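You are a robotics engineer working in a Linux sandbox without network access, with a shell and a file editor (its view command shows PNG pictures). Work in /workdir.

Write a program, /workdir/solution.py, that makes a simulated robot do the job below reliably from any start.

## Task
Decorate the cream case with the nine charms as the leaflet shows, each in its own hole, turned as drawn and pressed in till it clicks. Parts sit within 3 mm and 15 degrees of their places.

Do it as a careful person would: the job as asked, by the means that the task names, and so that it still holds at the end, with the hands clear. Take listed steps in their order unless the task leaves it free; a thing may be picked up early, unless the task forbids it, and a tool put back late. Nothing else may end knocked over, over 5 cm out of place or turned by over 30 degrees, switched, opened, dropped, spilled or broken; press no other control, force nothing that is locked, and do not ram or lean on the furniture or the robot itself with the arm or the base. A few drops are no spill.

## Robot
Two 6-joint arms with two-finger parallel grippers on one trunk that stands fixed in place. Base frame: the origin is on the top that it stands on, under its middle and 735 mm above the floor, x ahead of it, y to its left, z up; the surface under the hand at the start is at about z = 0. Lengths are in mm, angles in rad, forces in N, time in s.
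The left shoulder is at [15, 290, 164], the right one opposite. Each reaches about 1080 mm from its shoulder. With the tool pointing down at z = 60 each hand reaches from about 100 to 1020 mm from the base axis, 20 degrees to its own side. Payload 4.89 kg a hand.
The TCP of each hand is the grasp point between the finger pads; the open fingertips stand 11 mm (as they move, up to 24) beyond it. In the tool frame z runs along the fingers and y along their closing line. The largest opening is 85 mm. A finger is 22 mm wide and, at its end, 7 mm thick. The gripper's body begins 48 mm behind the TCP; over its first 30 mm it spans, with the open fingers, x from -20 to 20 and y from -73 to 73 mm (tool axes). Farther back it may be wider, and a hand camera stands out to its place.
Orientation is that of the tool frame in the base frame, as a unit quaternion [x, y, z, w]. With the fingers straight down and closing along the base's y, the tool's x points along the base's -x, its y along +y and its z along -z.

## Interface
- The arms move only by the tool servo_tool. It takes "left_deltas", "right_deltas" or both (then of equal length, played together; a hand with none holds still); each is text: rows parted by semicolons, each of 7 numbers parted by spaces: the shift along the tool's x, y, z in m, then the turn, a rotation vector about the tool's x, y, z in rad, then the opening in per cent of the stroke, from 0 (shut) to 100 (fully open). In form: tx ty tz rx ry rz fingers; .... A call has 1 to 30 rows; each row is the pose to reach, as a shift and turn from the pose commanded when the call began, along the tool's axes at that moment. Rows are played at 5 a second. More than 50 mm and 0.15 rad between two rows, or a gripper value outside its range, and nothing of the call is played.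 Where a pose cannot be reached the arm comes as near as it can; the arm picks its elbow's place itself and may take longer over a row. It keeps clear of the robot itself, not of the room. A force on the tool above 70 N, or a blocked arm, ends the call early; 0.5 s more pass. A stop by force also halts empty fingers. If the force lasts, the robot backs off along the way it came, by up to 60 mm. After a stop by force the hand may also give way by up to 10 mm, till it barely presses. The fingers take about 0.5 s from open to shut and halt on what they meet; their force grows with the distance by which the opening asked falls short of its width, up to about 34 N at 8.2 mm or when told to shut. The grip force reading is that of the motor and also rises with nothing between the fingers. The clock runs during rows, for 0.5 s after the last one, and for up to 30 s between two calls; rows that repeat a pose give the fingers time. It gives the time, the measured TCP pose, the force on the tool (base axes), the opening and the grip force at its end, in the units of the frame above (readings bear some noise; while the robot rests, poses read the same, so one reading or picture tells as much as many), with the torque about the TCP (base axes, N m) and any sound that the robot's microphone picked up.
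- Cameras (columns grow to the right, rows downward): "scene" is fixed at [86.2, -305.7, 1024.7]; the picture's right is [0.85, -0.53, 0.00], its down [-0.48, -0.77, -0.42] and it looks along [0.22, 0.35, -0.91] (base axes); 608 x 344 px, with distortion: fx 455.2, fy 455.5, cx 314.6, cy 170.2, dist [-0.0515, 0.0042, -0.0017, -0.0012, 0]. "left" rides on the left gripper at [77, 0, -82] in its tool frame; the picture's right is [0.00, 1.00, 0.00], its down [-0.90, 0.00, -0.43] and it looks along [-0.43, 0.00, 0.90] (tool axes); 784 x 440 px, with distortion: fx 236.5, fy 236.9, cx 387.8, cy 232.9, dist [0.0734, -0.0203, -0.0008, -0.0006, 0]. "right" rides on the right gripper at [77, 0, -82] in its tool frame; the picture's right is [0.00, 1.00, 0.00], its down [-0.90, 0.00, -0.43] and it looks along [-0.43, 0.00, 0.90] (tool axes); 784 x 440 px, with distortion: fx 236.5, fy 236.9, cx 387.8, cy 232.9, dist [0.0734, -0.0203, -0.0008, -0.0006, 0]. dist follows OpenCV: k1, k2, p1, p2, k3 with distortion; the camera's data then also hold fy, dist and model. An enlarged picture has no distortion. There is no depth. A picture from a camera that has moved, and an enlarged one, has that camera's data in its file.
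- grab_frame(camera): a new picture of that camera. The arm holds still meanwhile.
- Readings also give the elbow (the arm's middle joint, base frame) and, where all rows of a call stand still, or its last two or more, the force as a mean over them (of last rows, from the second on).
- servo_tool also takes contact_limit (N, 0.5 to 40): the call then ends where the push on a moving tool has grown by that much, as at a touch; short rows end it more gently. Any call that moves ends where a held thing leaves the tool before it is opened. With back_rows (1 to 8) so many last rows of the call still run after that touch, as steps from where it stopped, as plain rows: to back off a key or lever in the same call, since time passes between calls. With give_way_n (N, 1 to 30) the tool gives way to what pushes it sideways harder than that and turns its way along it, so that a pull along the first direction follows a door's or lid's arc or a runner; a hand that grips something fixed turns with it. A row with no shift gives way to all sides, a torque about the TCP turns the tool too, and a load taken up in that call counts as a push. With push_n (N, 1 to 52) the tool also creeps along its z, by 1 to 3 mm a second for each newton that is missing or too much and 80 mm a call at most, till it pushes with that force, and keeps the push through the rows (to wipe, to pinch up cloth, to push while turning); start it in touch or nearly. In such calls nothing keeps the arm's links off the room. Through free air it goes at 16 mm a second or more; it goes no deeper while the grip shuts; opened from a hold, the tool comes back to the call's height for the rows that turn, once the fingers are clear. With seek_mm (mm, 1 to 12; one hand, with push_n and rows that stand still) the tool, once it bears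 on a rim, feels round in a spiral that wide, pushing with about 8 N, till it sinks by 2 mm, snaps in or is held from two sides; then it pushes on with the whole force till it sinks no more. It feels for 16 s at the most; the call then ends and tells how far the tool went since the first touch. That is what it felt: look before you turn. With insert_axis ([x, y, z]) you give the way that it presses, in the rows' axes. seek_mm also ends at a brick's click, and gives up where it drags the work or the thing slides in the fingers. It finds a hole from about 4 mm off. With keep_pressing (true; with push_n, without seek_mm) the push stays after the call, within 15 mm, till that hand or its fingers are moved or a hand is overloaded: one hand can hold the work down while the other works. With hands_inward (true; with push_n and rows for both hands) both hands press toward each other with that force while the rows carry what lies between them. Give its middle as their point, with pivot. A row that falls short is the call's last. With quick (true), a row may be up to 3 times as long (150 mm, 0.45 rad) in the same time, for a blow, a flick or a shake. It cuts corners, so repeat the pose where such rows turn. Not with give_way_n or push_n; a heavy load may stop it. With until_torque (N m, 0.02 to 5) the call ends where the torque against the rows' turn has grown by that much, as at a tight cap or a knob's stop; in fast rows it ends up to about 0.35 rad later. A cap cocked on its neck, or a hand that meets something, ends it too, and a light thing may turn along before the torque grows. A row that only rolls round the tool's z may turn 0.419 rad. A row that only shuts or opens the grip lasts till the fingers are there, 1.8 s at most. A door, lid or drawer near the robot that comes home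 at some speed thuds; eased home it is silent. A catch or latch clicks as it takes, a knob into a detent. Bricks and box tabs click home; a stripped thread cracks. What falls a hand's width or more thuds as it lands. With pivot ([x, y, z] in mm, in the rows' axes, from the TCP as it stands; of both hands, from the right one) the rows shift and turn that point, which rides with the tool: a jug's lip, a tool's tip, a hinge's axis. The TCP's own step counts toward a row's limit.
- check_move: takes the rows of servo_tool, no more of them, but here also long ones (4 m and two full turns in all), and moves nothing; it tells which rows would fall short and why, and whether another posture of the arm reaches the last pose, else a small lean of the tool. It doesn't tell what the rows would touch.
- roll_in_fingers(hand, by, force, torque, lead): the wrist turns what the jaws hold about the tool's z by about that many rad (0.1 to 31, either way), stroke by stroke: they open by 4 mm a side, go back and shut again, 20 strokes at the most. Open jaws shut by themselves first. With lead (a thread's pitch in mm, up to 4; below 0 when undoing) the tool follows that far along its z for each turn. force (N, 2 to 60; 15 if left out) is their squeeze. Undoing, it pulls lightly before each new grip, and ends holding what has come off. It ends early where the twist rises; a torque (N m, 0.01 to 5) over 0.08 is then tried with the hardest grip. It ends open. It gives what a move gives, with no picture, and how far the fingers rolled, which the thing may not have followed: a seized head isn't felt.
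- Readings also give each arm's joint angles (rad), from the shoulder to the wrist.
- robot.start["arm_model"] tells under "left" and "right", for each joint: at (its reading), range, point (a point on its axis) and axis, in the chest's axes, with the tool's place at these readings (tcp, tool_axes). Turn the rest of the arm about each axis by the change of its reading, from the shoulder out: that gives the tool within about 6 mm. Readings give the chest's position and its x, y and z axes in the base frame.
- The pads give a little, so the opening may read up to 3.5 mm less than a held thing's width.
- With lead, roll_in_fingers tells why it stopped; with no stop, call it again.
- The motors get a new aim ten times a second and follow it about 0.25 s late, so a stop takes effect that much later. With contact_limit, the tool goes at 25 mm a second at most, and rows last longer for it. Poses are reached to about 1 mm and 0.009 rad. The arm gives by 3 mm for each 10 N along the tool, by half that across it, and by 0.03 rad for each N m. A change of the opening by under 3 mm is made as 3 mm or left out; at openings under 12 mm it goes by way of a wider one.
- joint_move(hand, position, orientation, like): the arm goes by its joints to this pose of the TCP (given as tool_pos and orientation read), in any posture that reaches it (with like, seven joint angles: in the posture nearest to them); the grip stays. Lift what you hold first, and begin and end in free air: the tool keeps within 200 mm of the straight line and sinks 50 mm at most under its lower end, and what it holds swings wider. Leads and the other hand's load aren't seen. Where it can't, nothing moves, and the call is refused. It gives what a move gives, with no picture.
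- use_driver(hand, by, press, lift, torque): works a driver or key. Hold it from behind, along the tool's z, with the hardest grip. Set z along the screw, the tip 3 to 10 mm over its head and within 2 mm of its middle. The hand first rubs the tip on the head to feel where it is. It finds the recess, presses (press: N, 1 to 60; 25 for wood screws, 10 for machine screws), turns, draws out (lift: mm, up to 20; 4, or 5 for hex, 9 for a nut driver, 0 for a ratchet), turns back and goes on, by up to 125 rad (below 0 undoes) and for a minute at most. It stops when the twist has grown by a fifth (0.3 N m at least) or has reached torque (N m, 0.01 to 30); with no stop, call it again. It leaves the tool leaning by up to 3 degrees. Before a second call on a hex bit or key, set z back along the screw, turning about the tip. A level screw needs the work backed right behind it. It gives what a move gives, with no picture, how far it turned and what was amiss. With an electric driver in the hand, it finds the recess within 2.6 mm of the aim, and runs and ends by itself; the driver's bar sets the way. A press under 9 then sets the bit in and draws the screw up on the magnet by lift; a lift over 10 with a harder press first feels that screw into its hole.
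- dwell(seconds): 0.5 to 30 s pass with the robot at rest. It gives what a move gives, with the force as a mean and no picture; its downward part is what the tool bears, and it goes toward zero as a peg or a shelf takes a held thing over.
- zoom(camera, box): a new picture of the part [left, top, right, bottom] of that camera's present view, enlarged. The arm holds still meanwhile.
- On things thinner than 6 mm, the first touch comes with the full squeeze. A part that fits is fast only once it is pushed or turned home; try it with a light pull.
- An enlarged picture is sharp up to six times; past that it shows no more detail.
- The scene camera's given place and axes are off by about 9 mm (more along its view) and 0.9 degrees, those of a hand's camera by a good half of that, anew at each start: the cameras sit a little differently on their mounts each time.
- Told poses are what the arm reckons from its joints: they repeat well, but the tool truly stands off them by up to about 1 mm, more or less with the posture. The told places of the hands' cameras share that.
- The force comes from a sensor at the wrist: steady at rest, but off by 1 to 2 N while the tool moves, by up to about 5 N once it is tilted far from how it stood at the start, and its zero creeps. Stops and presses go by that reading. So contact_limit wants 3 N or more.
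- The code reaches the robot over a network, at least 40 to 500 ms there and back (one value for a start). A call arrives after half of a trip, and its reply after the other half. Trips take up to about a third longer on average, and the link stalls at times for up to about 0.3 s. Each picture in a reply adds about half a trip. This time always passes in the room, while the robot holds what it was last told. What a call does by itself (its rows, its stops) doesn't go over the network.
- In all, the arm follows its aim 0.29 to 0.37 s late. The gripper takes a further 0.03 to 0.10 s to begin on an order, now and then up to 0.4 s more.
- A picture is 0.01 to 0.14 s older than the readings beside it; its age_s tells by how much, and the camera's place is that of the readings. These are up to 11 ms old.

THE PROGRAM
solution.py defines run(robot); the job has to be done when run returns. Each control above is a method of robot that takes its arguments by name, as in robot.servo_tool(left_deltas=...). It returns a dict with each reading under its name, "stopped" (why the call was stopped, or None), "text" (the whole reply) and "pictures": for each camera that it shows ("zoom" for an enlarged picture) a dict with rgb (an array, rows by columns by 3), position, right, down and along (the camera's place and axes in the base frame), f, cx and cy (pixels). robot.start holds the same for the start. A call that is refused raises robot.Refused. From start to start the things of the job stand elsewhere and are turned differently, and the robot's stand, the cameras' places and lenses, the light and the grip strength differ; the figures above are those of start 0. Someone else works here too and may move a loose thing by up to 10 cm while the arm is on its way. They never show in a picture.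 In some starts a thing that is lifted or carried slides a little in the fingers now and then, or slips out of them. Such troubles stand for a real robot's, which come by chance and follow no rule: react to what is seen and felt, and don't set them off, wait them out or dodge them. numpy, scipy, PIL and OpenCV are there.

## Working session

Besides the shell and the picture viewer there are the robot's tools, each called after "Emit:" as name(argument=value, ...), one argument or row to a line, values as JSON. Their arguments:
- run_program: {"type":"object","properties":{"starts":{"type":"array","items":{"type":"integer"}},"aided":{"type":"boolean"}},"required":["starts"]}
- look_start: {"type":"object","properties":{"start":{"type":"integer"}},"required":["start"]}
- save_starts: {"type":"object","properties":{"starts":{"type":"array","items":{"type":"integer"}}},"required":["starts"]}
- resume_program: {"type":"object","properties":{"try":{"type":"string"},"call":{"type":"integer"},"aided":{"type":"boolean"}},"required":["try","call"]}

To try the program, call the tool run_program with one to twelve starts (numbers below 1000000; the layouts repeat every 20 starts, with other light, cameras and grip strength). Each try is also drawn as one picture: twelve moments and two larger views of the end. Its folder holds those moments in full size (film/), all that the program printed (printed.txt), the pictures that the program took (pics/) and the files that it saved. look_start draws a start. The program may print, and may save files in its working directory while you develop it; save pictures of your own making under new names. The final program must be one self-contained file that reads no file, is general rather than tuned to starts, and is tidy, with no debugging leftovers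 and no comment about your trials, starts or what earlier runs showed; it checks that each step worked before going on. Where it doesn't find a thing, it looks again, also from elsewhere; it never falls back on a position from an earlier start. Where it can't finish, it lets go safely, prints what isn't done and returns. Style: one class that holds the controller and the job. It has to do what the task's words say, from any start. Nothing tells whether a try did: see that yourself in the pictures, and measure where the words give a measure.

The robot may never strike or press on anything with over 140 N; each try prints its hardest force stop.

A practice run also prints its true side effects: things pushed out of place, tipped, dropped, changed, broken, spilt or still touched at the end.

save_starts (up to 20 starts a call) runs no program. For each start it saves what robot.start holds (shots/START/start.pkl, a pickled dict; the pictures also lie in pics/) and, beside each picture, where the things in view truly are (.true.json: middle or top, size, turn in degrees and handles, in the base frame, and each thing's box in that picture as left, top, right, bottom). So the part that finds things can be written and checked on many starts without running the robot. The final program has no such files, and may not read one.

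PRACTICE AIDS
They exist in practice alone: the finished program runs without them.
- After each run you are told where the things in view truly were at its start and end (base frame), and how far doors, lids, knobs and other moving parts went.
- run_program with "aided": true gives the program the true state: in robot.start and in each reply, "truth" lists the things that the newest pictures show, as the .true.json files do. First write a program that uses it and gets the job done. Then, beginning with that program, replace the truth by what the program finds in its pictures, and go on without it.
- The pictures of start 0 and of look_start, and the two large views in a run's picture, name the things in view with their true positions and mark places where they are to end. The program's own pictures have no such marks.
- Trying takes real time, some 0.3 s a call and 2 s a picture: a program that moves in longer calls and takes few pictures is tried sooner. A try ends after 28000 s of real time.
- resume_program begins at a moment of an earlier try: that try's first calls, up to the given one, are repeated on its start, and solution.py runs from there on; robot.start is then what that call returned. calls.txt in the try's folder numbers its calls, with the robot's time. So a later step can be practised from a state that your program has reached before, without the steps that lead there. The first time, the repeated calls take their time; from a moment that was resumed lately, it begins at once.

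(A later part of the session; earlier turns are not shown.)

```bash
cd /workdir; ls; wc -l src/*.py; cat mk.sh; cat src/p0_head.py
```

```text
cal.pkl
cal_003_start1_left.pkl
cal_003_start1_right.pkl
cal_003_start3_left.pkl
cal_003_start3_right.pkl
ck.py
dev_collect.py
dev_drag_tail.py
dev_job.py
dev_lay_tail.py
dev_post.py
dev_self.py
dev_tmp.py
dv.py
e.py
ed.py
fits.pkl
geo.py
lg.py
lib_head.py
mk.sh
mkset.py
pics
runs
set.pkl
shots
show.py
solution.py
src
start0
t1.py
t10.py
t11.py
t12.py
t13.py
t14.py
t15.py
t16.py
t17.py
t18.py
t19.py
t2.py
t20.py
t21.py
t22.py
t23.py
t24.py
t25.py
t26.py
t27.py
t28.py
t29.py
t3.py
t30.py
t31.py
t32.py
t33.py
t34.py
t35.py
t36.py
t37.py
t38.py
t39.py
t4.py
t40.py
t41.py
t42.py
t43.py
t44.py
t45.py
t46.py
t47.py
t48.py
t49.py
t5.py
t6.py
t7.py
t8.py
t9.py
v
  225 src/p0_head.py
  361 src/p1_shape.py
  303 src/p2_control.py
  219 src/p3_scene.py
  111 src/p4_find.py
  154 src/p5_plan.py
  279 src/p6_job.py
 1652 total
#!/bin/bash
# usage: mk.sh tail.py  -> builds solution.py from src + tail
cd /workdir; cat src/p*.py $1 > solution.py
"""Decorate the cream case with nine charms as the leaflet shows.

The hand cameras are calibrated on the holes of the case. Each charm's full pose is fitted to
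close pictures, a grasp is planned against a model of the bench, and a charm that does not lie
face up is turned over on a wooden stand before it is pressed into its hole.

Lengths are in mm. Poses are 4 x 4 matrices. A charm's frame has its origin where the peg meets
the head, z towards the face and y towards the top of its drawing.
"""
from itertools import islice, product
from types import SimpleNamespace

import cv2
import numpy as np
from numpy.lib.stride_tricks import sliding_window_view
from scipy import sparse
from scipy.linalg import block_diag
from scipy.optimize import least_squares, linear_sum_assignment
from scipy.spatial import ConvexHull, cKDTree
from scipy.spatial.transform import Rotation

# The kit, in the board's frame: origin under the middle of the case, x towards its window.
CASE_TOP, STAND_TOP = 32.0, 18.0
BLOCKS = np.array([  # middle x, middle y, half length, half width, top
    [0, 0, 135, 260, 6], [5, 157.5, 100, 52.5, STAND_TOP], [5, -157.5, 100, 52.5, STAND_TOP],
    [0, 0, 95, 65, 14], [0, 0, 74.5, 43, CASE_TOP]], float)
CASE_HOLES = np.array([[x, y, CASE_TOP] for x, y in [
    (33, 22), (33, -22), (14, 0), (-5, 22), (-5, -22), (-24, 0), (-43, 22), (-43, -22), (-60, 0)]])
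STAND_SPOTS = np.array([[x, y * side, STAND_TOP] for side in (1, -1) for x, y in [
    (5, 165), (45, 150), (-35, 150), (78, 168), (-68, 168)]])
WALL_AHEAD, WALL_RIGHT = 440.0, 590.0
CASE_HOLE_RADIUS = 2.95
HEAD, PEG, PEG_RADIUS, PEG_TIP_RADIUS, PEG_CHAMFER = 8.0, 4.0, 2.8, 1.7, 1.1
MIDDLE = np.array([0, 0, HEAD / 2])
FLIP = np.array([[-1, 0, 0, 0], [0, 1, 0, 0], [0, 0, -1, HEAD], [0, 0, 0, 1]])
CLOSE_SCALE, CLOSE_HALF = 8, 176
COLOURS = {'heart': (150, 32, 34), 'star': (200, 162, 27), 'flower': (180, 90, 124), 'clover': (44, 128, 60),
           'raindrop': (34, 69, 158), 'diamond': (112, 60, 155), 'arrow': (40, 40, 40), 'sun': (210, 108, 38),
           'hexagon': (34, 138, 136)}
SYMMETRY = {'heart': 1, 'star': 5, 'flower': 6, 'clover': 4, 'raindrop': 1, 'diamond': 2, 'arrow': 1,
            'sun': 12, 'hexagon': 6}
PEG_OFFSET = {'heart': -1.7, 'raindrop': 0.3}  # along y, from the head's centre of area

# The leaflet: half width, height, depth, lean; its lower drawings (left, up, width, height, shade).
LEAFLET_HALF, LEAFLET_TOP, LEAFLET_DEPTH, LEAFLET_LEAN = 210.0, 265.0, 200.0, np.radians(30)
LEAFLET_DRAWINGS = [(135, 64, 59, 92, 0.25), (0, 76.5, 74, 115, 0.7), (-134.5, 70, 59, 103, 1.0)]
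LEAFLET_SCALE = 0.69  # of the last drawing, the view from above

# The robot's own post, as boxes in the base frame: middle and half size.
POST = np.array([[[0, 0, 22], [44, 44, 22]], [[0, 0, 75], [34, 34, 30]], [[15, 0, 132], [56, 26, 30]],
                 [[-20, 0, 300], [42, 22, 150]]], float)
SHOULDER = np.array([15.0, 290.0, 164.0])
ARM_FOOT = (60.0, 420.0, 115.0)  # x, y to either side and radius of what the arms hide of the table

# The hand, in the tool frame.
PAD_HALF, PAD_THICK, PAD_LENGTH, TIP = 11.0, 7.2, 37.0, 23.8
STROKE, BODY_MARGIN = 85.0, 2.0
MOUNT = np.array([[0, -0.9029, -0.4298, 77], [1, 0, 0, 0], [0, -0.4298, 0.9029, -82], [0, 0, 0, 1]])
SIDES = {'left': 1, 'right': -1}
TRAVEL_HEIGHT, LOW_HEIGHT, TRAVEL_OPENING = 52.0, 22.0, 26.0
RELEASE_GAP, LAY_GAP, APPROACH, HOVER = 1.9, 3.2, 20.0, 16.0
DRAG_LENGTHS = (12.0, 22.0)
GIVE = 0.37  # mm that the arm yields to each newton along the tool
PICK_ROOM = [(2.4, 0.8), (1.5, 0.5), (1.0, -0.2)]  # gap to each pad, and least clearance round the fingers
FIRMNESS = np.diag([0.5, 0.5, 0.5, 50, 50, 3])  # how a fit keeps to the expected place, tilt and turn
CALIBRATION_VIEWS = [  # yaw, pitch, and the tool's place from the case: ahead, aside, above
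    (0, 0.45, 60, 0, 110), (0, 0, 30, 90, 50), (0, -0.5, -30, 0, 50), (0, 0, 30, -90, 50), (0.9, 0.1, 30, 50, 60),
    (-0.8, 0.5, 100, -40, 60), (-1.6, 0, 60, 60, 50), (-1.6, -0.4, 0, -60, 50), (-2.4, 0, 20, 0, 60)]
MOST_TRIES = 18
PARKING_PLACES = [(320, 400, 270), (270, 380, 330), (380, 360, 330)]
SURVEY_PLACES = [(130, 90), (110, 250), (-10, 230), (10, 60)]
UP = np.array([0.0, 0.0, 1.0])


class Trouble(Exception):
    """A step did not work."""


def unit(v):
    return v / np.maximum(np.linalg.norm(v, axis=-1, keepdims=True), 1e-9)


def frame(R=np.eye(3), p=(0, 0, 0)):
    R, p = np.asarray(R, float), np.asarray(p, float)
    T = np.zeros(np.broadcast_shapes(R.shape[:-2], p.shape[:-1]) + (4, 4))
    T[..., :3, :3], T[..., :3, 3], T[..., 3, 3] = R, p, 1
    return T


def turn(vector):
    """Rotation matrices from rotation vectors of any batch shape."""
    vector = np.array(vector, float)
    return Rotation.from_rotvec(vector.reshape(-1, 3)).as_matrix().reshape(vector.shape + (3,))


def spin(angle):
    return turn(np.multiply.outer(angle, UP))


def rotation_vector(R):
    return Rotation.from_matrix(R.reshape(-1, 3, 3)).as_rotvec().reshape(R.shape[:-1])


def angle_between(A, B):
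    trace = np.einsum('...ij,...ij->...', A[..., :3, :3], B[..., :3, :3])
    return np.arccos(np.clip((trace - 1) / 2, -1, 1))


def inverse(T):
    R = np.swapaxes(T[..., :3, :3], -1, -2)
    return frame(R, -np.einsum('...ij,...j->...i', R, T[..., :3, 3]))


def carry(T, points):
    """A point or rows of points as seen from outside the frame or frames T."""
    points = np.asarray(points, float)
    if points.ndim == 1:
        return T[..., :3, :3] @ points + T[..., :3, 3]
    return points @ np.swapaxes(T[..., :3, :3], -1, -2) + T[..., None, :3, 3]


def shifted(T, offset):
    return frame(T[..., :3, :3], T[..., :3, 3] + offset)


def pointing_down(yaw=0.0, pitch=0.0):
    """Tool axes with the fingers down; a positive pitch turns the camera's view downward."""
    return spin(yaw) @ np.diag([-1.0, 1.0, -1.0]) @ turn(np.multiply.outer(pitch, [0, 1.0, 0]))


def lay_down_axes():
    """Tool axes for laying a charm down: leaning along the pads, or across them."""
    along, across = grid(np.arange(-60, 41, 10), [0]), grid(np.arange(-20, 21, 10), [-45, -40, 40, 45])
    pitch, roll = np.radians(np.vstack([along, across])).T
    return pointing_down(0 * pitch, pitch) @ turn(roll[:, None] * [1, 0, 0])


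def grid(*axes):
    return np.stack(np.meshgrid(*axes, indexing='ij'), -1).reshape(-1, len(axes)).astype(float)


def box_distance(points, middle, half):
    d = np.abs(points - middle) - half
    return np.linalg.norm(np.maximum(d, 0), axis=-1) + np.minimum(d.max(-1), 0)


def box_hides(eye, points, middle, half):
    """Whether a box lies on the line from the eye to each point."""
    way = points - eye
    way = np.where(np.abs(way) < 1e-9, 1e-9, way)
    a, b = (middle - half - eye) / way, (middle + half - eye) / way
    enter, leave = np.minimum(a, b).max(-1), np.maximum(a, b).min(-1)
    return (enter < leave) & (enter < 1) & (leave > 0)


def pad_points(opening, step):
    """Points on the edges of both finger pads near their tips."""
    across = np.linspace(-PAD_HALF, PAD_HALF, int(np.ceil(2 * PAD_HALF / step)) + 1)
    back = TIP - np.arange(step, 24, step)
    one = np.vstack([grid(across, [0, PAD_THICK], [TIP]),
                     grid([-PAD_HALF, PAD_HALF], [PAD_THICK / 2], [TIP]),
                     grid([-PAD_HALF, PAD_HALF], [0, PAD_THICK], back)]) + [0, opening / 2, 0]
    return np.vstack([one, one * [1, -1, 1]])


def body_points(opening):
    """Points on the gripper behind its pads, with the camera."""
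    y = opening / 2
    one = np.vstack([
        grid([-7.5, 0, 7.5], [y + 13.5], [17.5, 8]), grid([-14, 14], [y, y + 15], [-12]),
        grid([-14, 14], [y + 29], [-18]), grid([-20, 20], [y, 55], [-42]),
        grid([-20, 20], [0, 72], [-66]), grid([-28, 28], [30], [-98, -150]),
        grid([-57], [19], [-80, -120]), grid([-40, 40], [0], [-98, -150]),
        grid([0], [44], [-90, -150]), [[66, 18, -82], [88, 18, -74], [104, 18, -104]]])
    return np.vstack([one, one * [1, -1, 1]])


def lowest_reach(axes, openings):
    """The height of the hand's lowest point above the TCP with these axes, for each opening."""
    shut, wider = [np.r_[pad_points(opening, 22) @ axes[2], body_points(opening) @ axes[2] - BODY_MARGIN]
                   for opening in (0, 1)]
    return (shut + np.multiply.outer(openings, wider - shut)).min(-1)


def project(view, points):
    x, y, z = np.moveaxis((points - view.pose[:3, 3]) @ view.pose[:3, :3], -1, 0)
    z = np.maximum(z, 1e-3)
    x, y = np.clip(x / z, -2.05, 2.05), np.clip(y / z, -1.3, 1.3)
    if view.dist is not None:
        k1, k2, p1, p2, k3 = view.dist
        r2 = x * x + y * y
        k = 1 + r2 * (k1 + r2 * (k2 + r2 * k3))
        x, y = (x * k + 2 * p1 * x * y + p2 * (r2 + 2 * x * x),
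                y * k + 2 * p2 * x * y + p1 * (r2 + 2 * y * y))
    return np.stack([view.fx * x + view.cx, view.fy * y + view.cy], -1)


def sample(image, pixels):
    """Bilinear samples at an array (rows, columns, 2) of pixel places."""
    return cv2.remap(image, pixels.astype(np.float32), None, cv2.INTER_LINEAR,
                     borderMode=cv2.BORDER_REPLICATE)


def in_picture(view, pixels, margin=1):
    size = np.array(view.rgb.shape[1::-1])
    return ((pixels >= margin) & (pixels <= size - 1 - margin)).all(-1)


def rectify(view, plane, half_x, half_y, step):
    """The picture laid onto a plane: image, points and where the picture covers them."""
    xs, ys = np.arange(-half_x, half_x + step / 2, step), np.arange(-half_y, half_y + step / 2, step)
    points = carry(plane, grid(xs, ys, [0])).reshape(len(xs), len(ys), 3)
    pixels = project(view, points)
    return sample(view.rgb, pixels), points, in_picture(view, pixels)


def opponent(rgb):
    """Logarithmic brightness and two colour differences."""
    r, g, b = np.moveaxis(np.log(rgb + 12), -1, 0)
    return np.stack([(r + g + b) / 3, r - g, (r + g) / 2 - b], -1).astype(np.float32)


def slopes(image, blur):
    image = cv2.GaussianBlur(image, (0, 0), blur)
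    return cv2.Sobel(image, cv2.CV_32F, 1, 0) / 8, cv2.Sobel(image, cv2.CV_32F, 0, 1) / 8
```

```bash
cd /workdir; cat src/p1_shape.py
```

```text
def sphere(count):
    """Directions spread evenly, from straight up to straight down."""
    z = 1 - (2 * np.arange(count) + 1) / count
    around = np.arange(count) * np.pi * (3 - 5 ** 0.5)
    return np.c_[np.sqrt(1 - z * z) * np.cos(around), np.sqrt(1 - z * z) * np.sin(around), z]


def facing(direction):
    """Axes with z along each direction."""
    side = np.cross(UP, direction) + [1e-9, 0, 0]
    return turn(unit(side) * np.arccos(np.clip(direction[..., 2:], -1, 1)))


def charm_outline(kind):
    """The corners of a head's outline, anticlockwise, with the peg at the origin."""
    def polar(radii):
        angles = np.arange(len(radii)) * 2 * np.pi / len(radii)
        return np.c_[-np.sin(angles), np.cos(angles)] * np.array(radii)[:, None]

    t = np.arange(72) * np.pi / 36
    x, y = {
        'heart': lambda: 0.559 * np.c_[-16 * np.sin(t) ** 3,
                                      13 * np.cos(t) - 5 * np.cos(2 * t) - 2 * np.cos(3 * t) - np.cos(4 * t)],
        'star': lambda: polar([9.63, 5.21] * 5),
        'flower': lambda: polar(6.42 + 2.63 * np.abs(np.cos(3 * t))),
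        'clover': lambda: polar(4.96 + 4.27 * np.abs(np.sin(2 * t)) ** 0.6),
        'raindrop': lambda: 9.39 * np.c_[-np.sin(t) * np.sin(t / 2), np.cos(t)],
        'diamond': lambda: polar([10.15, 7.42] * 2),
        'arrow': lambda: 4.44 * np.array([[0, 2], [-2, 0], [-1, 0], [-1, -2], [1, -2], [1, 0], [2, 0]]),
        'sun': lambda: polar([9.0, 7.52] * 12),
        'hexagon': lambda: polar([8.81] * 6)}[kind]().T
    cross = x * np.roll(y, -1) - y * np.roll(x, -1)
    return np.c_[x, y - ((y + np.roll(y, -1)) * cross).sum() / (3 * cross.sum()) - PEG_OFFSET.get(kind, 0)]


def outline_distance(shape, points):
    """Signed distance of points in a charm's frame from its outline, seen along the peg."""
    cells = np.clip(points[..., :2] * 10 + 160.5, 0, 320).astype(int)
    beyond = np.maximum(np.abs(points[..., :2]).max(-1) - 16, 0)
    return shape.field[cells[..., 0], cells[..., 1]] + beyond


def visible_edges(shape, eyes, count=110):
    """For each direction of sight: points on the head's visible edges, the tangents there,
    the length that each stands for and whether it lies on the silhouette."""
    corners = shape.outline
    sides = np.roll(corners, -1, 0) - corners
    reached = np.r_[0, np.cumsum(np.linalg.norm(sides, axis=1))]
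    along = (np.arange(54) + 0.5) * reached[-1] / 54
    side = np.searchsorted(reached, along) - 1
    sides = np.c_[unit(sides), np.zeros(len(sides))]
    rim = np.c_[corners[side], np.zeros(54)] + sides[side] * (along - reached[side])[:, None]
    posts = grid([1.2, 3.1, 4.9, 6.8], np.arange(len(corners)))
    corner = posts[:, 1].astype(int)
    points = np.vstack([rim, rim + HEAD * UP, np.c_[corners[corner], posts[:, 0]]])
    tangents = np.vstack([sides[side], sides[side], np.tile(UP, (len(posts), 1))])
    walls = eyes @ np.cross(sides, UP).T > 0
    grazed = walls != np.roll(walls, 1, 1)
    sharp = (np.sum(sides * np.roll(sides, 1, 0), 1) < 0.8) & walls
    shown = np.hstack([(eyes[:, 2:] < 0) | walls[:, side], (eyes[:, 2:] > 0) | walls[:, side],
                       (grazed | sharp)[:, corner]])
    normals = np.cross(tangents, eyes[:, None])
    length = np.linalg.norm(normals, axis=-1) * np.r_[np.full(108, reached[-1] / 54), np.full(len(posts), 2.0)]
    keep = np.argsort(-(shown * length), axis=1)[:, :count]
    points, tangents = points[keep], tangents[keep]
    normals, length = unit(np.take_along_axis(normals, keep[..., None], 1)), np.take_along_axis(shown * length, keep, 1)

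    def pierces(starts, nearest):
        rise = np.where(np.abs(eyes[:, 2:]) < 1e-3, 1e-3, eyes[:, 2:])
        ends = np.sort(np.stack([-starts[..., 2] / rise, (HEAD - starts[..., 2]) / rise]), 0)
        first, last = np.maximum(ends[0], nearest), np.minimum(ends[1], 20)
        depth = np.min([outline_distance(shape, starts + (first + share * (last - first))[..., None] * eyes[:, None])
                        for share in np.linspace(0, 1, 12)], 0)
        return (last > first) & (depth < -0.12)

    length = length * ~pierces(points, 0.5)
    ahead, behind = pierces(points + 0.7 * normals, -20), pierces(points - 0.7 * normals, -20)
    return points, np.where((ahead & ~behind)[..., None], -tangents, tangents), length, ~(ahead & behind)


def charm_shape(kind):
    shape = SimpleNamespace(kind=kind, outline=charm_outline(kind), symmetry=SYMMETRY[kind])
    inside = np.zeros((1281, 1281), np.uint8)
    cv2.fillPoly(inside, [np.round(shape.outline[:, ::-1] * 40 + 640).astype(np.int32)], 1)
    shape.field = (cv2.distanceTransform(1 - inside, cv2.DIST_L2, 5)
                   - cv2.distanceTransform(inside, cv2.DIST_L2, 5))[::4, ::4] / 40
    hull = np.float32(shape.outline[ConvexHull(shape.outline).vertices])
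    shape.hull = cv2.approxPolyDP(hull, 0.06, True)[:, 0].astype(float)
    eyes = sphere(1000)
    shape.eyes, shape.edges = cKDTree(eyes), visible_edges(shape, eyes)
    ring = carry(frame(spin(np.arange(12) * np.pi / 6)), [1, 0, 0])
    shape.peg = np.vstack([ring * PEG_TIP_RADIUS - PEG * UP, ring * PEG_RADIUS - (PEG - PEG_CHAMFER) * UP])
    rim = along_outline(shape.hull, 2.5)
    shape.points = np.vstack([rim, rim + MIDDLE, rim + HEAD * UP, shape.peg])
    shape.centre = np.array([0, -PEG_OFFSET.get(kind, 0), 0.45 * HEAD])
    shape.brink = np.linalg.norm(rim - shape.centre, axis=1).min()  # the centre's height where it tips onto its side
    shape.grasps = np.concatenate([*rim_grasps(shape), face_grasps(shape)]).view(np.recarray)
    shape.grasps.way = np.cumsum(np.r_[0, angle_between(shape.grasps.tool[1:], shape.grasps.tool[:-1]) > 0.01])
    return shape


def along_outline(corners, step):
    """The corners of a polygon and points between them, at height 0."""
    points = np.vstack([np.linspace(a, b, int(np.linalg.norm(b - a) / step) + 1, endpoint=False)
                        for a, b in zip(corners, np.roll(corners, -1, 0))])
    return np.c_[points, np.zeros(len(points))]


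def grasp_table(tools, widths, merits):
    """Grasps: the tool's pose in the charm's frame, the opening, how good it is, and a number
    shared by those that differ only by a shift."""
    table = np.recarray(len(tools), [('tool', float, (4, 4)), ('width', float), ('merit', float), ('way', int)])
    table.tool, table.width, table.merit, table.way = tools, widths, merits, np.arange(len(tools))
    return table


def rim_grasps(shape):
    """Grasps across the head, for each closing direction, with the fingers at any slant to the peg."""
    rim = along_outline(shape.outline, 0.3)
    sides = np.roll(shape.hull, -1, 0) - shape.hull
    flats = np.arctan2(sides[:, 1], sides[:, 0])[np.linalg.norm(sides, axis=1) > 4]
    yaws = []
    for yaw in (*flats, *np.radians(np.arange(0, 180, 10))):
        if all(abs(np.sin(yaw - other)) > 0.08 for other in yaws):
            yaws.append(yaw)
    slant, aside, depth = grid(np.radians(np.arange(-180, 180, 10)), [0, 3, -3, 5.5, -5.5, 7.5, -7.5, 9, -9],
                               [-0.5, 0.5, 1.5, 2.5, 4, 5.5, 7.5]).T
    for yaw in (*yaws, *np.add(yaws, np.pi)):
        axes = pointing_down(yaw)
        across, along, _ = (rim @ axes).T
        width = np.ptp(along)
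        touches = across[along > along.max() - 0.15], across[along < along.min() + 0.15]
        low, high = max(touch.min() for touch in touches), min(touch.max() for touch in touches)
        middle = (low + high) / 2
        lines = [touch[touch * sign >= min((touch * sign).max(), middle * sign + 1.5)] * sign
                 for touch in touches for sign in (1, -1)]
        lines = np.array([line.min() for line in lines]) * [1, -1, 1, -1] - middle
        nearby = [np.ptp(rim @ pointing_down(yaw + change)[:, 1]) for change in (0.12, -0.12)]
        insecure = 10 * max(low - high, 0) / width + 1.6 * (min(nearby) < width - 0.03)
        R = pointing_down(np.full(len(slant), yaw), slant)
        contact = np.c_[aside, np.zeros(len(R)), TIP - depth]
        on_pad = (grid(lines, [0], np.linspace(-3.75, 3.75, 16)) @ axes.T) @ R + contact[:, None]
        covered = (np.abs(on_pad[..., 0]) < PAD_HALF - 1) & (on_pad[..., 2] < TIP)
        covered = covered.reshape(len(R), 4, 16).sum(2).min(1) / 2
        slanted = on_pad[..., 2].reshape(len(R), 4, 16).mean(2).max(1)
        centre = axes @ [middle, (along.max() + along.min()) / 2, 0] + MIDDLE
        merit = 0.8 * np.minimum(covered, 5.5) + 0.4 * np.minimum(TIP - slanted, 1.5) - insecure - 0.06 * np.abs(aside)
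        merit += 2 * np.minimum(merit - 0.5, 0)
        yield grasp_table(frame(R, centre - (R @ contact[..., None])[..., 0]), width, merit)[covered >= 2.5]


def face_grasps(shape):
    """Grasps on the two faces of the head, short of the peg, for a charm that lies on its side."""
    side, yaw, aside, short = grid([1, -1], np.radians(np.arange(0, 360, 15)), [0, 4, -4, 7, -7], [3.8, 4.6, 5.6]).T
    R = spin(yaw) @ turn(side[:, None] * [np.pi / 2, 0, 0])
    tools = frame(R, MIDDLE - (R @ np.c_[aside, np.zeros(len(R)), TIP + short][..., None])[..., 0])
    cells = grid(*[np.arange(-11, 11.1, 0.5)] * 2, [0])
    x, _, z = np.moveaxis(carry(inverse(tools), cells[outline_distance(shape, cells) < 0]), -1, 0)
    area = ((np.abs(x) < PAD_HALF - 1) & (z < TIP - 0.7)).sum(1) / 4
    merit = np.minimum(0.8 * np.sqrt(area), 4) + np.minimum(short - 3.8, 0.8) - 0.06 * np.abs(aside)
    return grasp_table(tools, HEAD, merit)[area > 8]


def likeness(kind, colours):
    """How much each pixel has the colour of a charm: about 1 on it and 0 on a grey ground."""
    if kind == 'arrow':
        return np.clip(4.9 - colours[..., 0] - 0.6 * np.linalg.norm(colours[..., 1:], axis=-1), -0.3, 1.3)
    hue = opponent(np.array(COLOURS[kind], float))[1:]
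    hue /= hue @ hue
    along = colours[..., 1] * hue[0] + colours[..., 2] * hue[1]
    return np.clip(along - np.abs(colours[..., 2] * hue[0] - colours[..., 1] * hue[1]), -0.2, 1.2)


def blob_strength(kind, colours, seen):
    """How much each 2 mm cell of the bench looks like the middle of this charm."""
    if kind == 'arrow':
        look = np.clip(5.2 - colours[..., 0] - 1.2 * np.linalg.norm(colours[..., 1:], axis=-1), -1, 2)
    else:
        own = complex(*opponent(np.array(COLOURS[kind], float))[1:])
        ratio = (colours[..., 1] + 1j * colours[..., 2]) / own
        least = 0.45 if kind == 'sun' else 0.2
        look = (np.exp(-(np.angle(ratio) / 0.3) ** 2) * np.clip((np.abs(ratio) - least) / 0.45, 0, 1)
                * np.clip(3.2 - 1.5 * np.abs(ratio), 0, 1))
    look, weight = [cv2.GaussianBlur(np.float32(image), (0, 0), 1.6) for image in (look * seen, seen)]
    look /= weight + 0.01
    ring = [np.roll(np.where(weight > 0.3, look, 1), (round(8 * np.cos(a)), round(8 * np.sin(a))), (0, 1))
            for a in np.arange(8) * np.pi / 4]
    return np.maximum(look - np.sort(ring, 0)[5], 0)


def close_up(view, kind, point):
    """A view resampled as if the camera had looked straight at a point."""
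    eye = view.pose[:3, 3]
    near = SimpleNamespace(pose=frame(facing(unit(point - eye)), eye), view=view,
                           focal=CLOSE_SCALE * np.linalg.norm(point - eye))
    half = CLOSE_HALF / CLOSE_SCALE
    near.rgb, _, near.covered = rectify(view, frame(near.pose[:3, :3], point), half, half, 1 / CLOSE_SCALE)
    near.colours = opponent(near.rgb)
    near.likeness, near.mirrors = likeness(kind, near.colours).astype(np.float32), kind == 'arrow'
    near.coarse = edge_maps(near, 0.27)
    return near


def close_pixels(near, points):
    local = (points - near.pose[:3, 3]) @ near.pose[:3, :3]
    return near.focal * local[..., :2] / local[..., 2:] + CLOSE_HALF


def close_values(near, image, points):
    i, j = np.moveaxis(np.clip(close_pixels(near, points) + 0.5, 0, 2 * CLOSE_HALF).astype(int), -1, 0)
    return image[i, j]


def edge_maps(near, blur):
    """Edge strength by kind (inner edge, silhouette), direction of the normal and pixel."""
    gj, gi = slopes(np.dstack([near.colours * np.float32([1, 0.8, 0.6]), near.likeness]), blur * CLOSE_SCALE)
    ii, ij, jj = [(a * b)[..., :3].sum(-1) for a, b in ((gi, gi), (gi, gj), (gj, gj))]
    usable = cv2.erode(near.covered.astype(np.uint8), np.ones((7, 7)), borderValue=0)
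    faint = 0.03 / (blur * CLOSE_SCALE)
    maps = np.zeros((2, 24) + ii.shape, np.float32)
    for k in range(12):
        c, s = float(np.cos(k * np.pi / 12)), float(np.sin(k * np.pi / 12))
        across = np.maximum(ii * c * c + 2 * ij * c * s + jj * s * s, 0)
        along = np.sqrt(np.maximum(ii + jj - across, 0))
        edge = np.maximum(np.sqrt(across) - along, 0) * usable
        rise = (gi[..., 3] * c + gj[..., 3] * s) * usable
        maps[0, k] = maps[0, k + 12] = 0.6 * edge / (edge + faint)
        for index, fall in ((k, -rise), (k + 12, rise)):
            fall = np.clip(fall, -edge, 2 * edge)
            signed = np.maximum(1.5 * edge + 0.5 * fall if near.mirrors else 0.3 * edge + fall, 0)
            maps[1, index] = signed / (signed + 2.5 * faint)
    return maps


def align(shape, poses, nears, maps, reach, hidden=None, prior=None):
    """One Gauss-Newton step that draws the edges of each pose onto those of the pictures.
    Gives the new poses, the edge length that the old ones explain, and its share of the silhouette."""
    offsets = np.linspace(-2, 2, 13) * reach
    falloff = np.exp(-0.5 * (offsets / reach) ** 2).astype(np.float32)
    R, middles = poses[:, :3, :3], carry(poses, MIDDLE)
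    normal, gradient = np.zeros((len(poses), 6, 6)), np.zeros((len(poses), 6))
    score, matched, total = np.zeros((3, len(poses)))
    for near, strength in zip(nears, maps):
        eye = near.pose[:3, 3]
        entry = shape.eyes.query(unit(np.einsum('nji,nj->ni', R, eye - middles)))[1]
        points, tangents, length, outer = [column[entry] for column in shape.edges]
        points = points @ np.swapaxes(R, 1, 2) + poses[:, None, :3, 3]
        normals = unit(np.cross(tangents @ np.swapaxes(R, 1, 2), eye - points))
        if hidden is not None:
            length = length * ~hidden(near.view, points + 0.5 * normals)
        pixels = close_pixels(near, points)
        across = close_pixels(near, points + normals) - pixels
        direction = np.round(np.arctan2(across[..., 1], across[..., 0]) * 12 / np.pi).astype(int) % 24
        i, j = [np.clip(pixels[..., k, None] + across[..., k, None] * offsets + 0.5, 0, 2 * CLOSE_HALF).astype(int)
                for k in (0, 1)]
        size = strength.shape[-1]
        response = strength.ravel()[((outer * 24 + direction)[..., None] * size + i) * size + j] * falloff
        peak = response.max(-1)
        share = np.maximum(response - 0.7 * peak[..., None], 0) + 1e-9
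        shift = share @ offsets / share.sum(-1)
        J = np.concatenate([normals, np.cross(points - middles[:, None], normals)], -1)
        weighted = np.swapaxes(J * (length * peak ** 2)[..., None], 1, 2)
        normal += weighted @ J
        gradient += (weighted @ shift[..., None])[..., 0]
        score += (length * (peak - np.where(outer, 0.3, 0.13))).sum(1)
        matched += (length * outer * np.minimum(peak / 0.5, 1)).sum(1)
        total += (length * outer).sum(1)
    if prior is not None:
        expected, stiffness = prior
        error = np.hstack([carry(expected, MIDDLE) - middles, rotation_vector(expected[:3, :3] @ np.swapaxes(R, 1, 2))])
        normal, gradient = normal + stiffness, gradient + error @ stiffness
        score -= 3 * np.sum(error @ stiffness * error, 1)
    step = 1.3 * np.linalg.solve(normal + np.diag([0.2, 0.2, 0.2, 3, 3, 3]), gradient[..., None])[..., 0]
    R = turn(step[:, 3:]) @ R
    return frame(R, middles + step[:, :3] - R @ MIDDLE), score, matched / (total + 1e-6)


def best_distinct(shape, poses, scores, count, apart):
    """The best poses that differ from one another by more than the head's symmetry."""
    order = np.argsort(-scores)
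    ring = spin(np.arange(shape.symmetry) * 2 * np.pi / shape.symmetry)
    twins = np.concatenate([ring, ring @ FLIP[:3, :3]])
    middles, kept = carry(poses, MIDDLE), []
    while len(order) and len(kept) < count:
        kept.append(order[0])
        angles = angle_between(poses[order, None], poses[order[0], :3, :3] @ twins).min(1)
        order = order[9 * angles + np.linalg.norm(middles[order] - middles[order[0]], axis=1) > apart]
    return poses[kept]


def coarse_poses(shape, nears, point):
    """The likeliest of all ways in which a head can lie within 9 mm of a point."""
    count = max(4, int(np.ceil(24 / shape.symmetry)))
    spins = spin(np.arange(count) * 2 * np.pi / shape.symmetry / count)
    R = (facing(np.vstack([UP, sphere(220)[:110]]))[:, None] @ spins).reshape(-1, 3, 3)
    tables = []
    for near in nears:
        cells = near.coarse[..., 4:-5, 4:-5].reshape(2, 24, 43, CLOSE_SCALE, 43, CLOSE_SCALE).max((3, 5))
        cells = cells - np.float32([0.2, 0.38])[:, None, None, None]
        windows = sliding_window_view(cells, (19, 19), (2, 3)).reshape(-1, 19 * 19)
        local = np.swapaxes(R, 1, 2) @ near.pose[:3, :3]
        entry = shape.eyes.query(-local[..., 2])[1]
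        points, tangents, length, outer = [column[entry] for column in shape.edges]
        i, j, _ = np.moveaxis(np.clip(np.round((points - MIDDLE) @ local) + 12, 0, 24).astype(int), -1, 0)
        ti, tj, _ = np.moveaxis(tangents @ local, -1, 0)
        index = ((outer * 24 + np.round(np.arctan2(ti, -tj) * 12 / np.pi).astype(int) % 24) * 25 + i) * 25 + j
        rows = np.arange(len(R) + 1) * length.shape[1]
        tables.append(sparse.csr_matrix((np.float32(length).ravel(), index.ravel(), rows),
                                        (len(R), len(windows))) @ windows)
    best = np.argsort(-sum(table.max(1) for table in tables))[:500]
    places = grid(*[np.arange(-9, 10)] * 3)
    places = places[np.linalg.norm(places, axis=1) < 9.4]
    total = sum(table[best][:, (np.round(places @ near.pose[:3, :2]).astype(int) + 9) @ [19, 1]]
                for table, near in zip(tables, nears))
    poses = frame(R[best], point + places[total.argmax(1)] - R[best] @ MIDDLE)
    return poses[np.argsort(-total.max(1))[:190]]


def fit_charm(shape, poses, nears, hidden=None, prior=None):
    """Refine many guesses down to the pose that explains the pictures best: pose, score, share."""
    maps = [near.coarse for near in nears]
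    for reaches, count in (((1.1, 0.9, 0.8, 0.7, 0.6), 40), ((0.6, 0.5, 0.4, 0.4, 0.3), 8)):
        for reach in reaches:
            poses, scores, _ = align(shape, poses, nears, maps, reach, hidden, prior)
        poses = best_distinct(shape, poses, scores, count, 0.6)
    maps = [edge_maps(near, 0.14) for near in nears]
    for reach in (0.35, 0.3, 0.25, 0.25, 0.2, 0.2, 0.2, 0.2):
        poses, scores, shares = align(shape, poses, nears, maps, reach, hidden, prior)
    best = scores.argmax()
    return poses[best], scores[best], shares[best]


def peg_evidence(shape, pose, nears, hidden):
    """How well the pictures show the peg's outline wherever this pose would have it in sight."""
    evidence = 0.0
    for near in nears:
        eye = unit(carry(inverse(pose), near.pose[:3, 3]))
        side = unit(np.cross(eye, UP) + [1e-9, 0, 0])
        angles = np.r_[np.zeros(4), np.full(4, np.pi), (np.arange(16) + 0.5) * np.pi / 8][:, None]
        normals = np.cos(angles) * side + np.sin(angles) * np.cross(side, eye)
        radial = unit(normals * [1, 1, 0])
        depth = np.r_[np.tile(np.linspace(0.8, PEG - PEG_CHAMFER, 4), 2), np.zeros(8), np.full(8, PEG - PEG_CHAMFER)]
        points, tips = PEG_RADIUS * radial - depth[:, None] * UP, PEG_TIP_RADIUS * radial - PEG * UP
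        points = np.where(np.sum((tips - points) * normals, 1, keepdims=True) > 0, tips, points)
        rays = points[:, None] + np.arange(1, 18)[:, None] * eye
        shown = ~((outline_distance(shape, rays) < 0.4) & (rays[..., 2] > -0.05) & (rays[..., 2] < HEAD)).any(1)
        points, normals = carry(pose, points), normals @ pose[:3, :3].T
        i, j = (normals @ near.pose[:3, :2]).T
        maps = near.coarse[0, np.round(np.arctan2(j, i) * 12 / np.pi).astype(int) % 24]
        response = [close_values(near, strength, point + np.arange(-3, 4)[:, None] * 0.13 * normal).max()
                    for strength, point, normal in zip(maps, points, normals)]
        evidence += (np.array(response) - 0.22) @ (shown & ~hidden(near.view, points))
    return evidence


def nearest_twin(shape, pose, other):
    """Of the poses that are alike by the head's symmetry, the one turned least from another."""
    twins = pose @ frame(spin(np.arange(shape.symmetry) * 2 * np.pi / shape.symmetry))
    return twins[angle_between(twins, other).argmin()]
```

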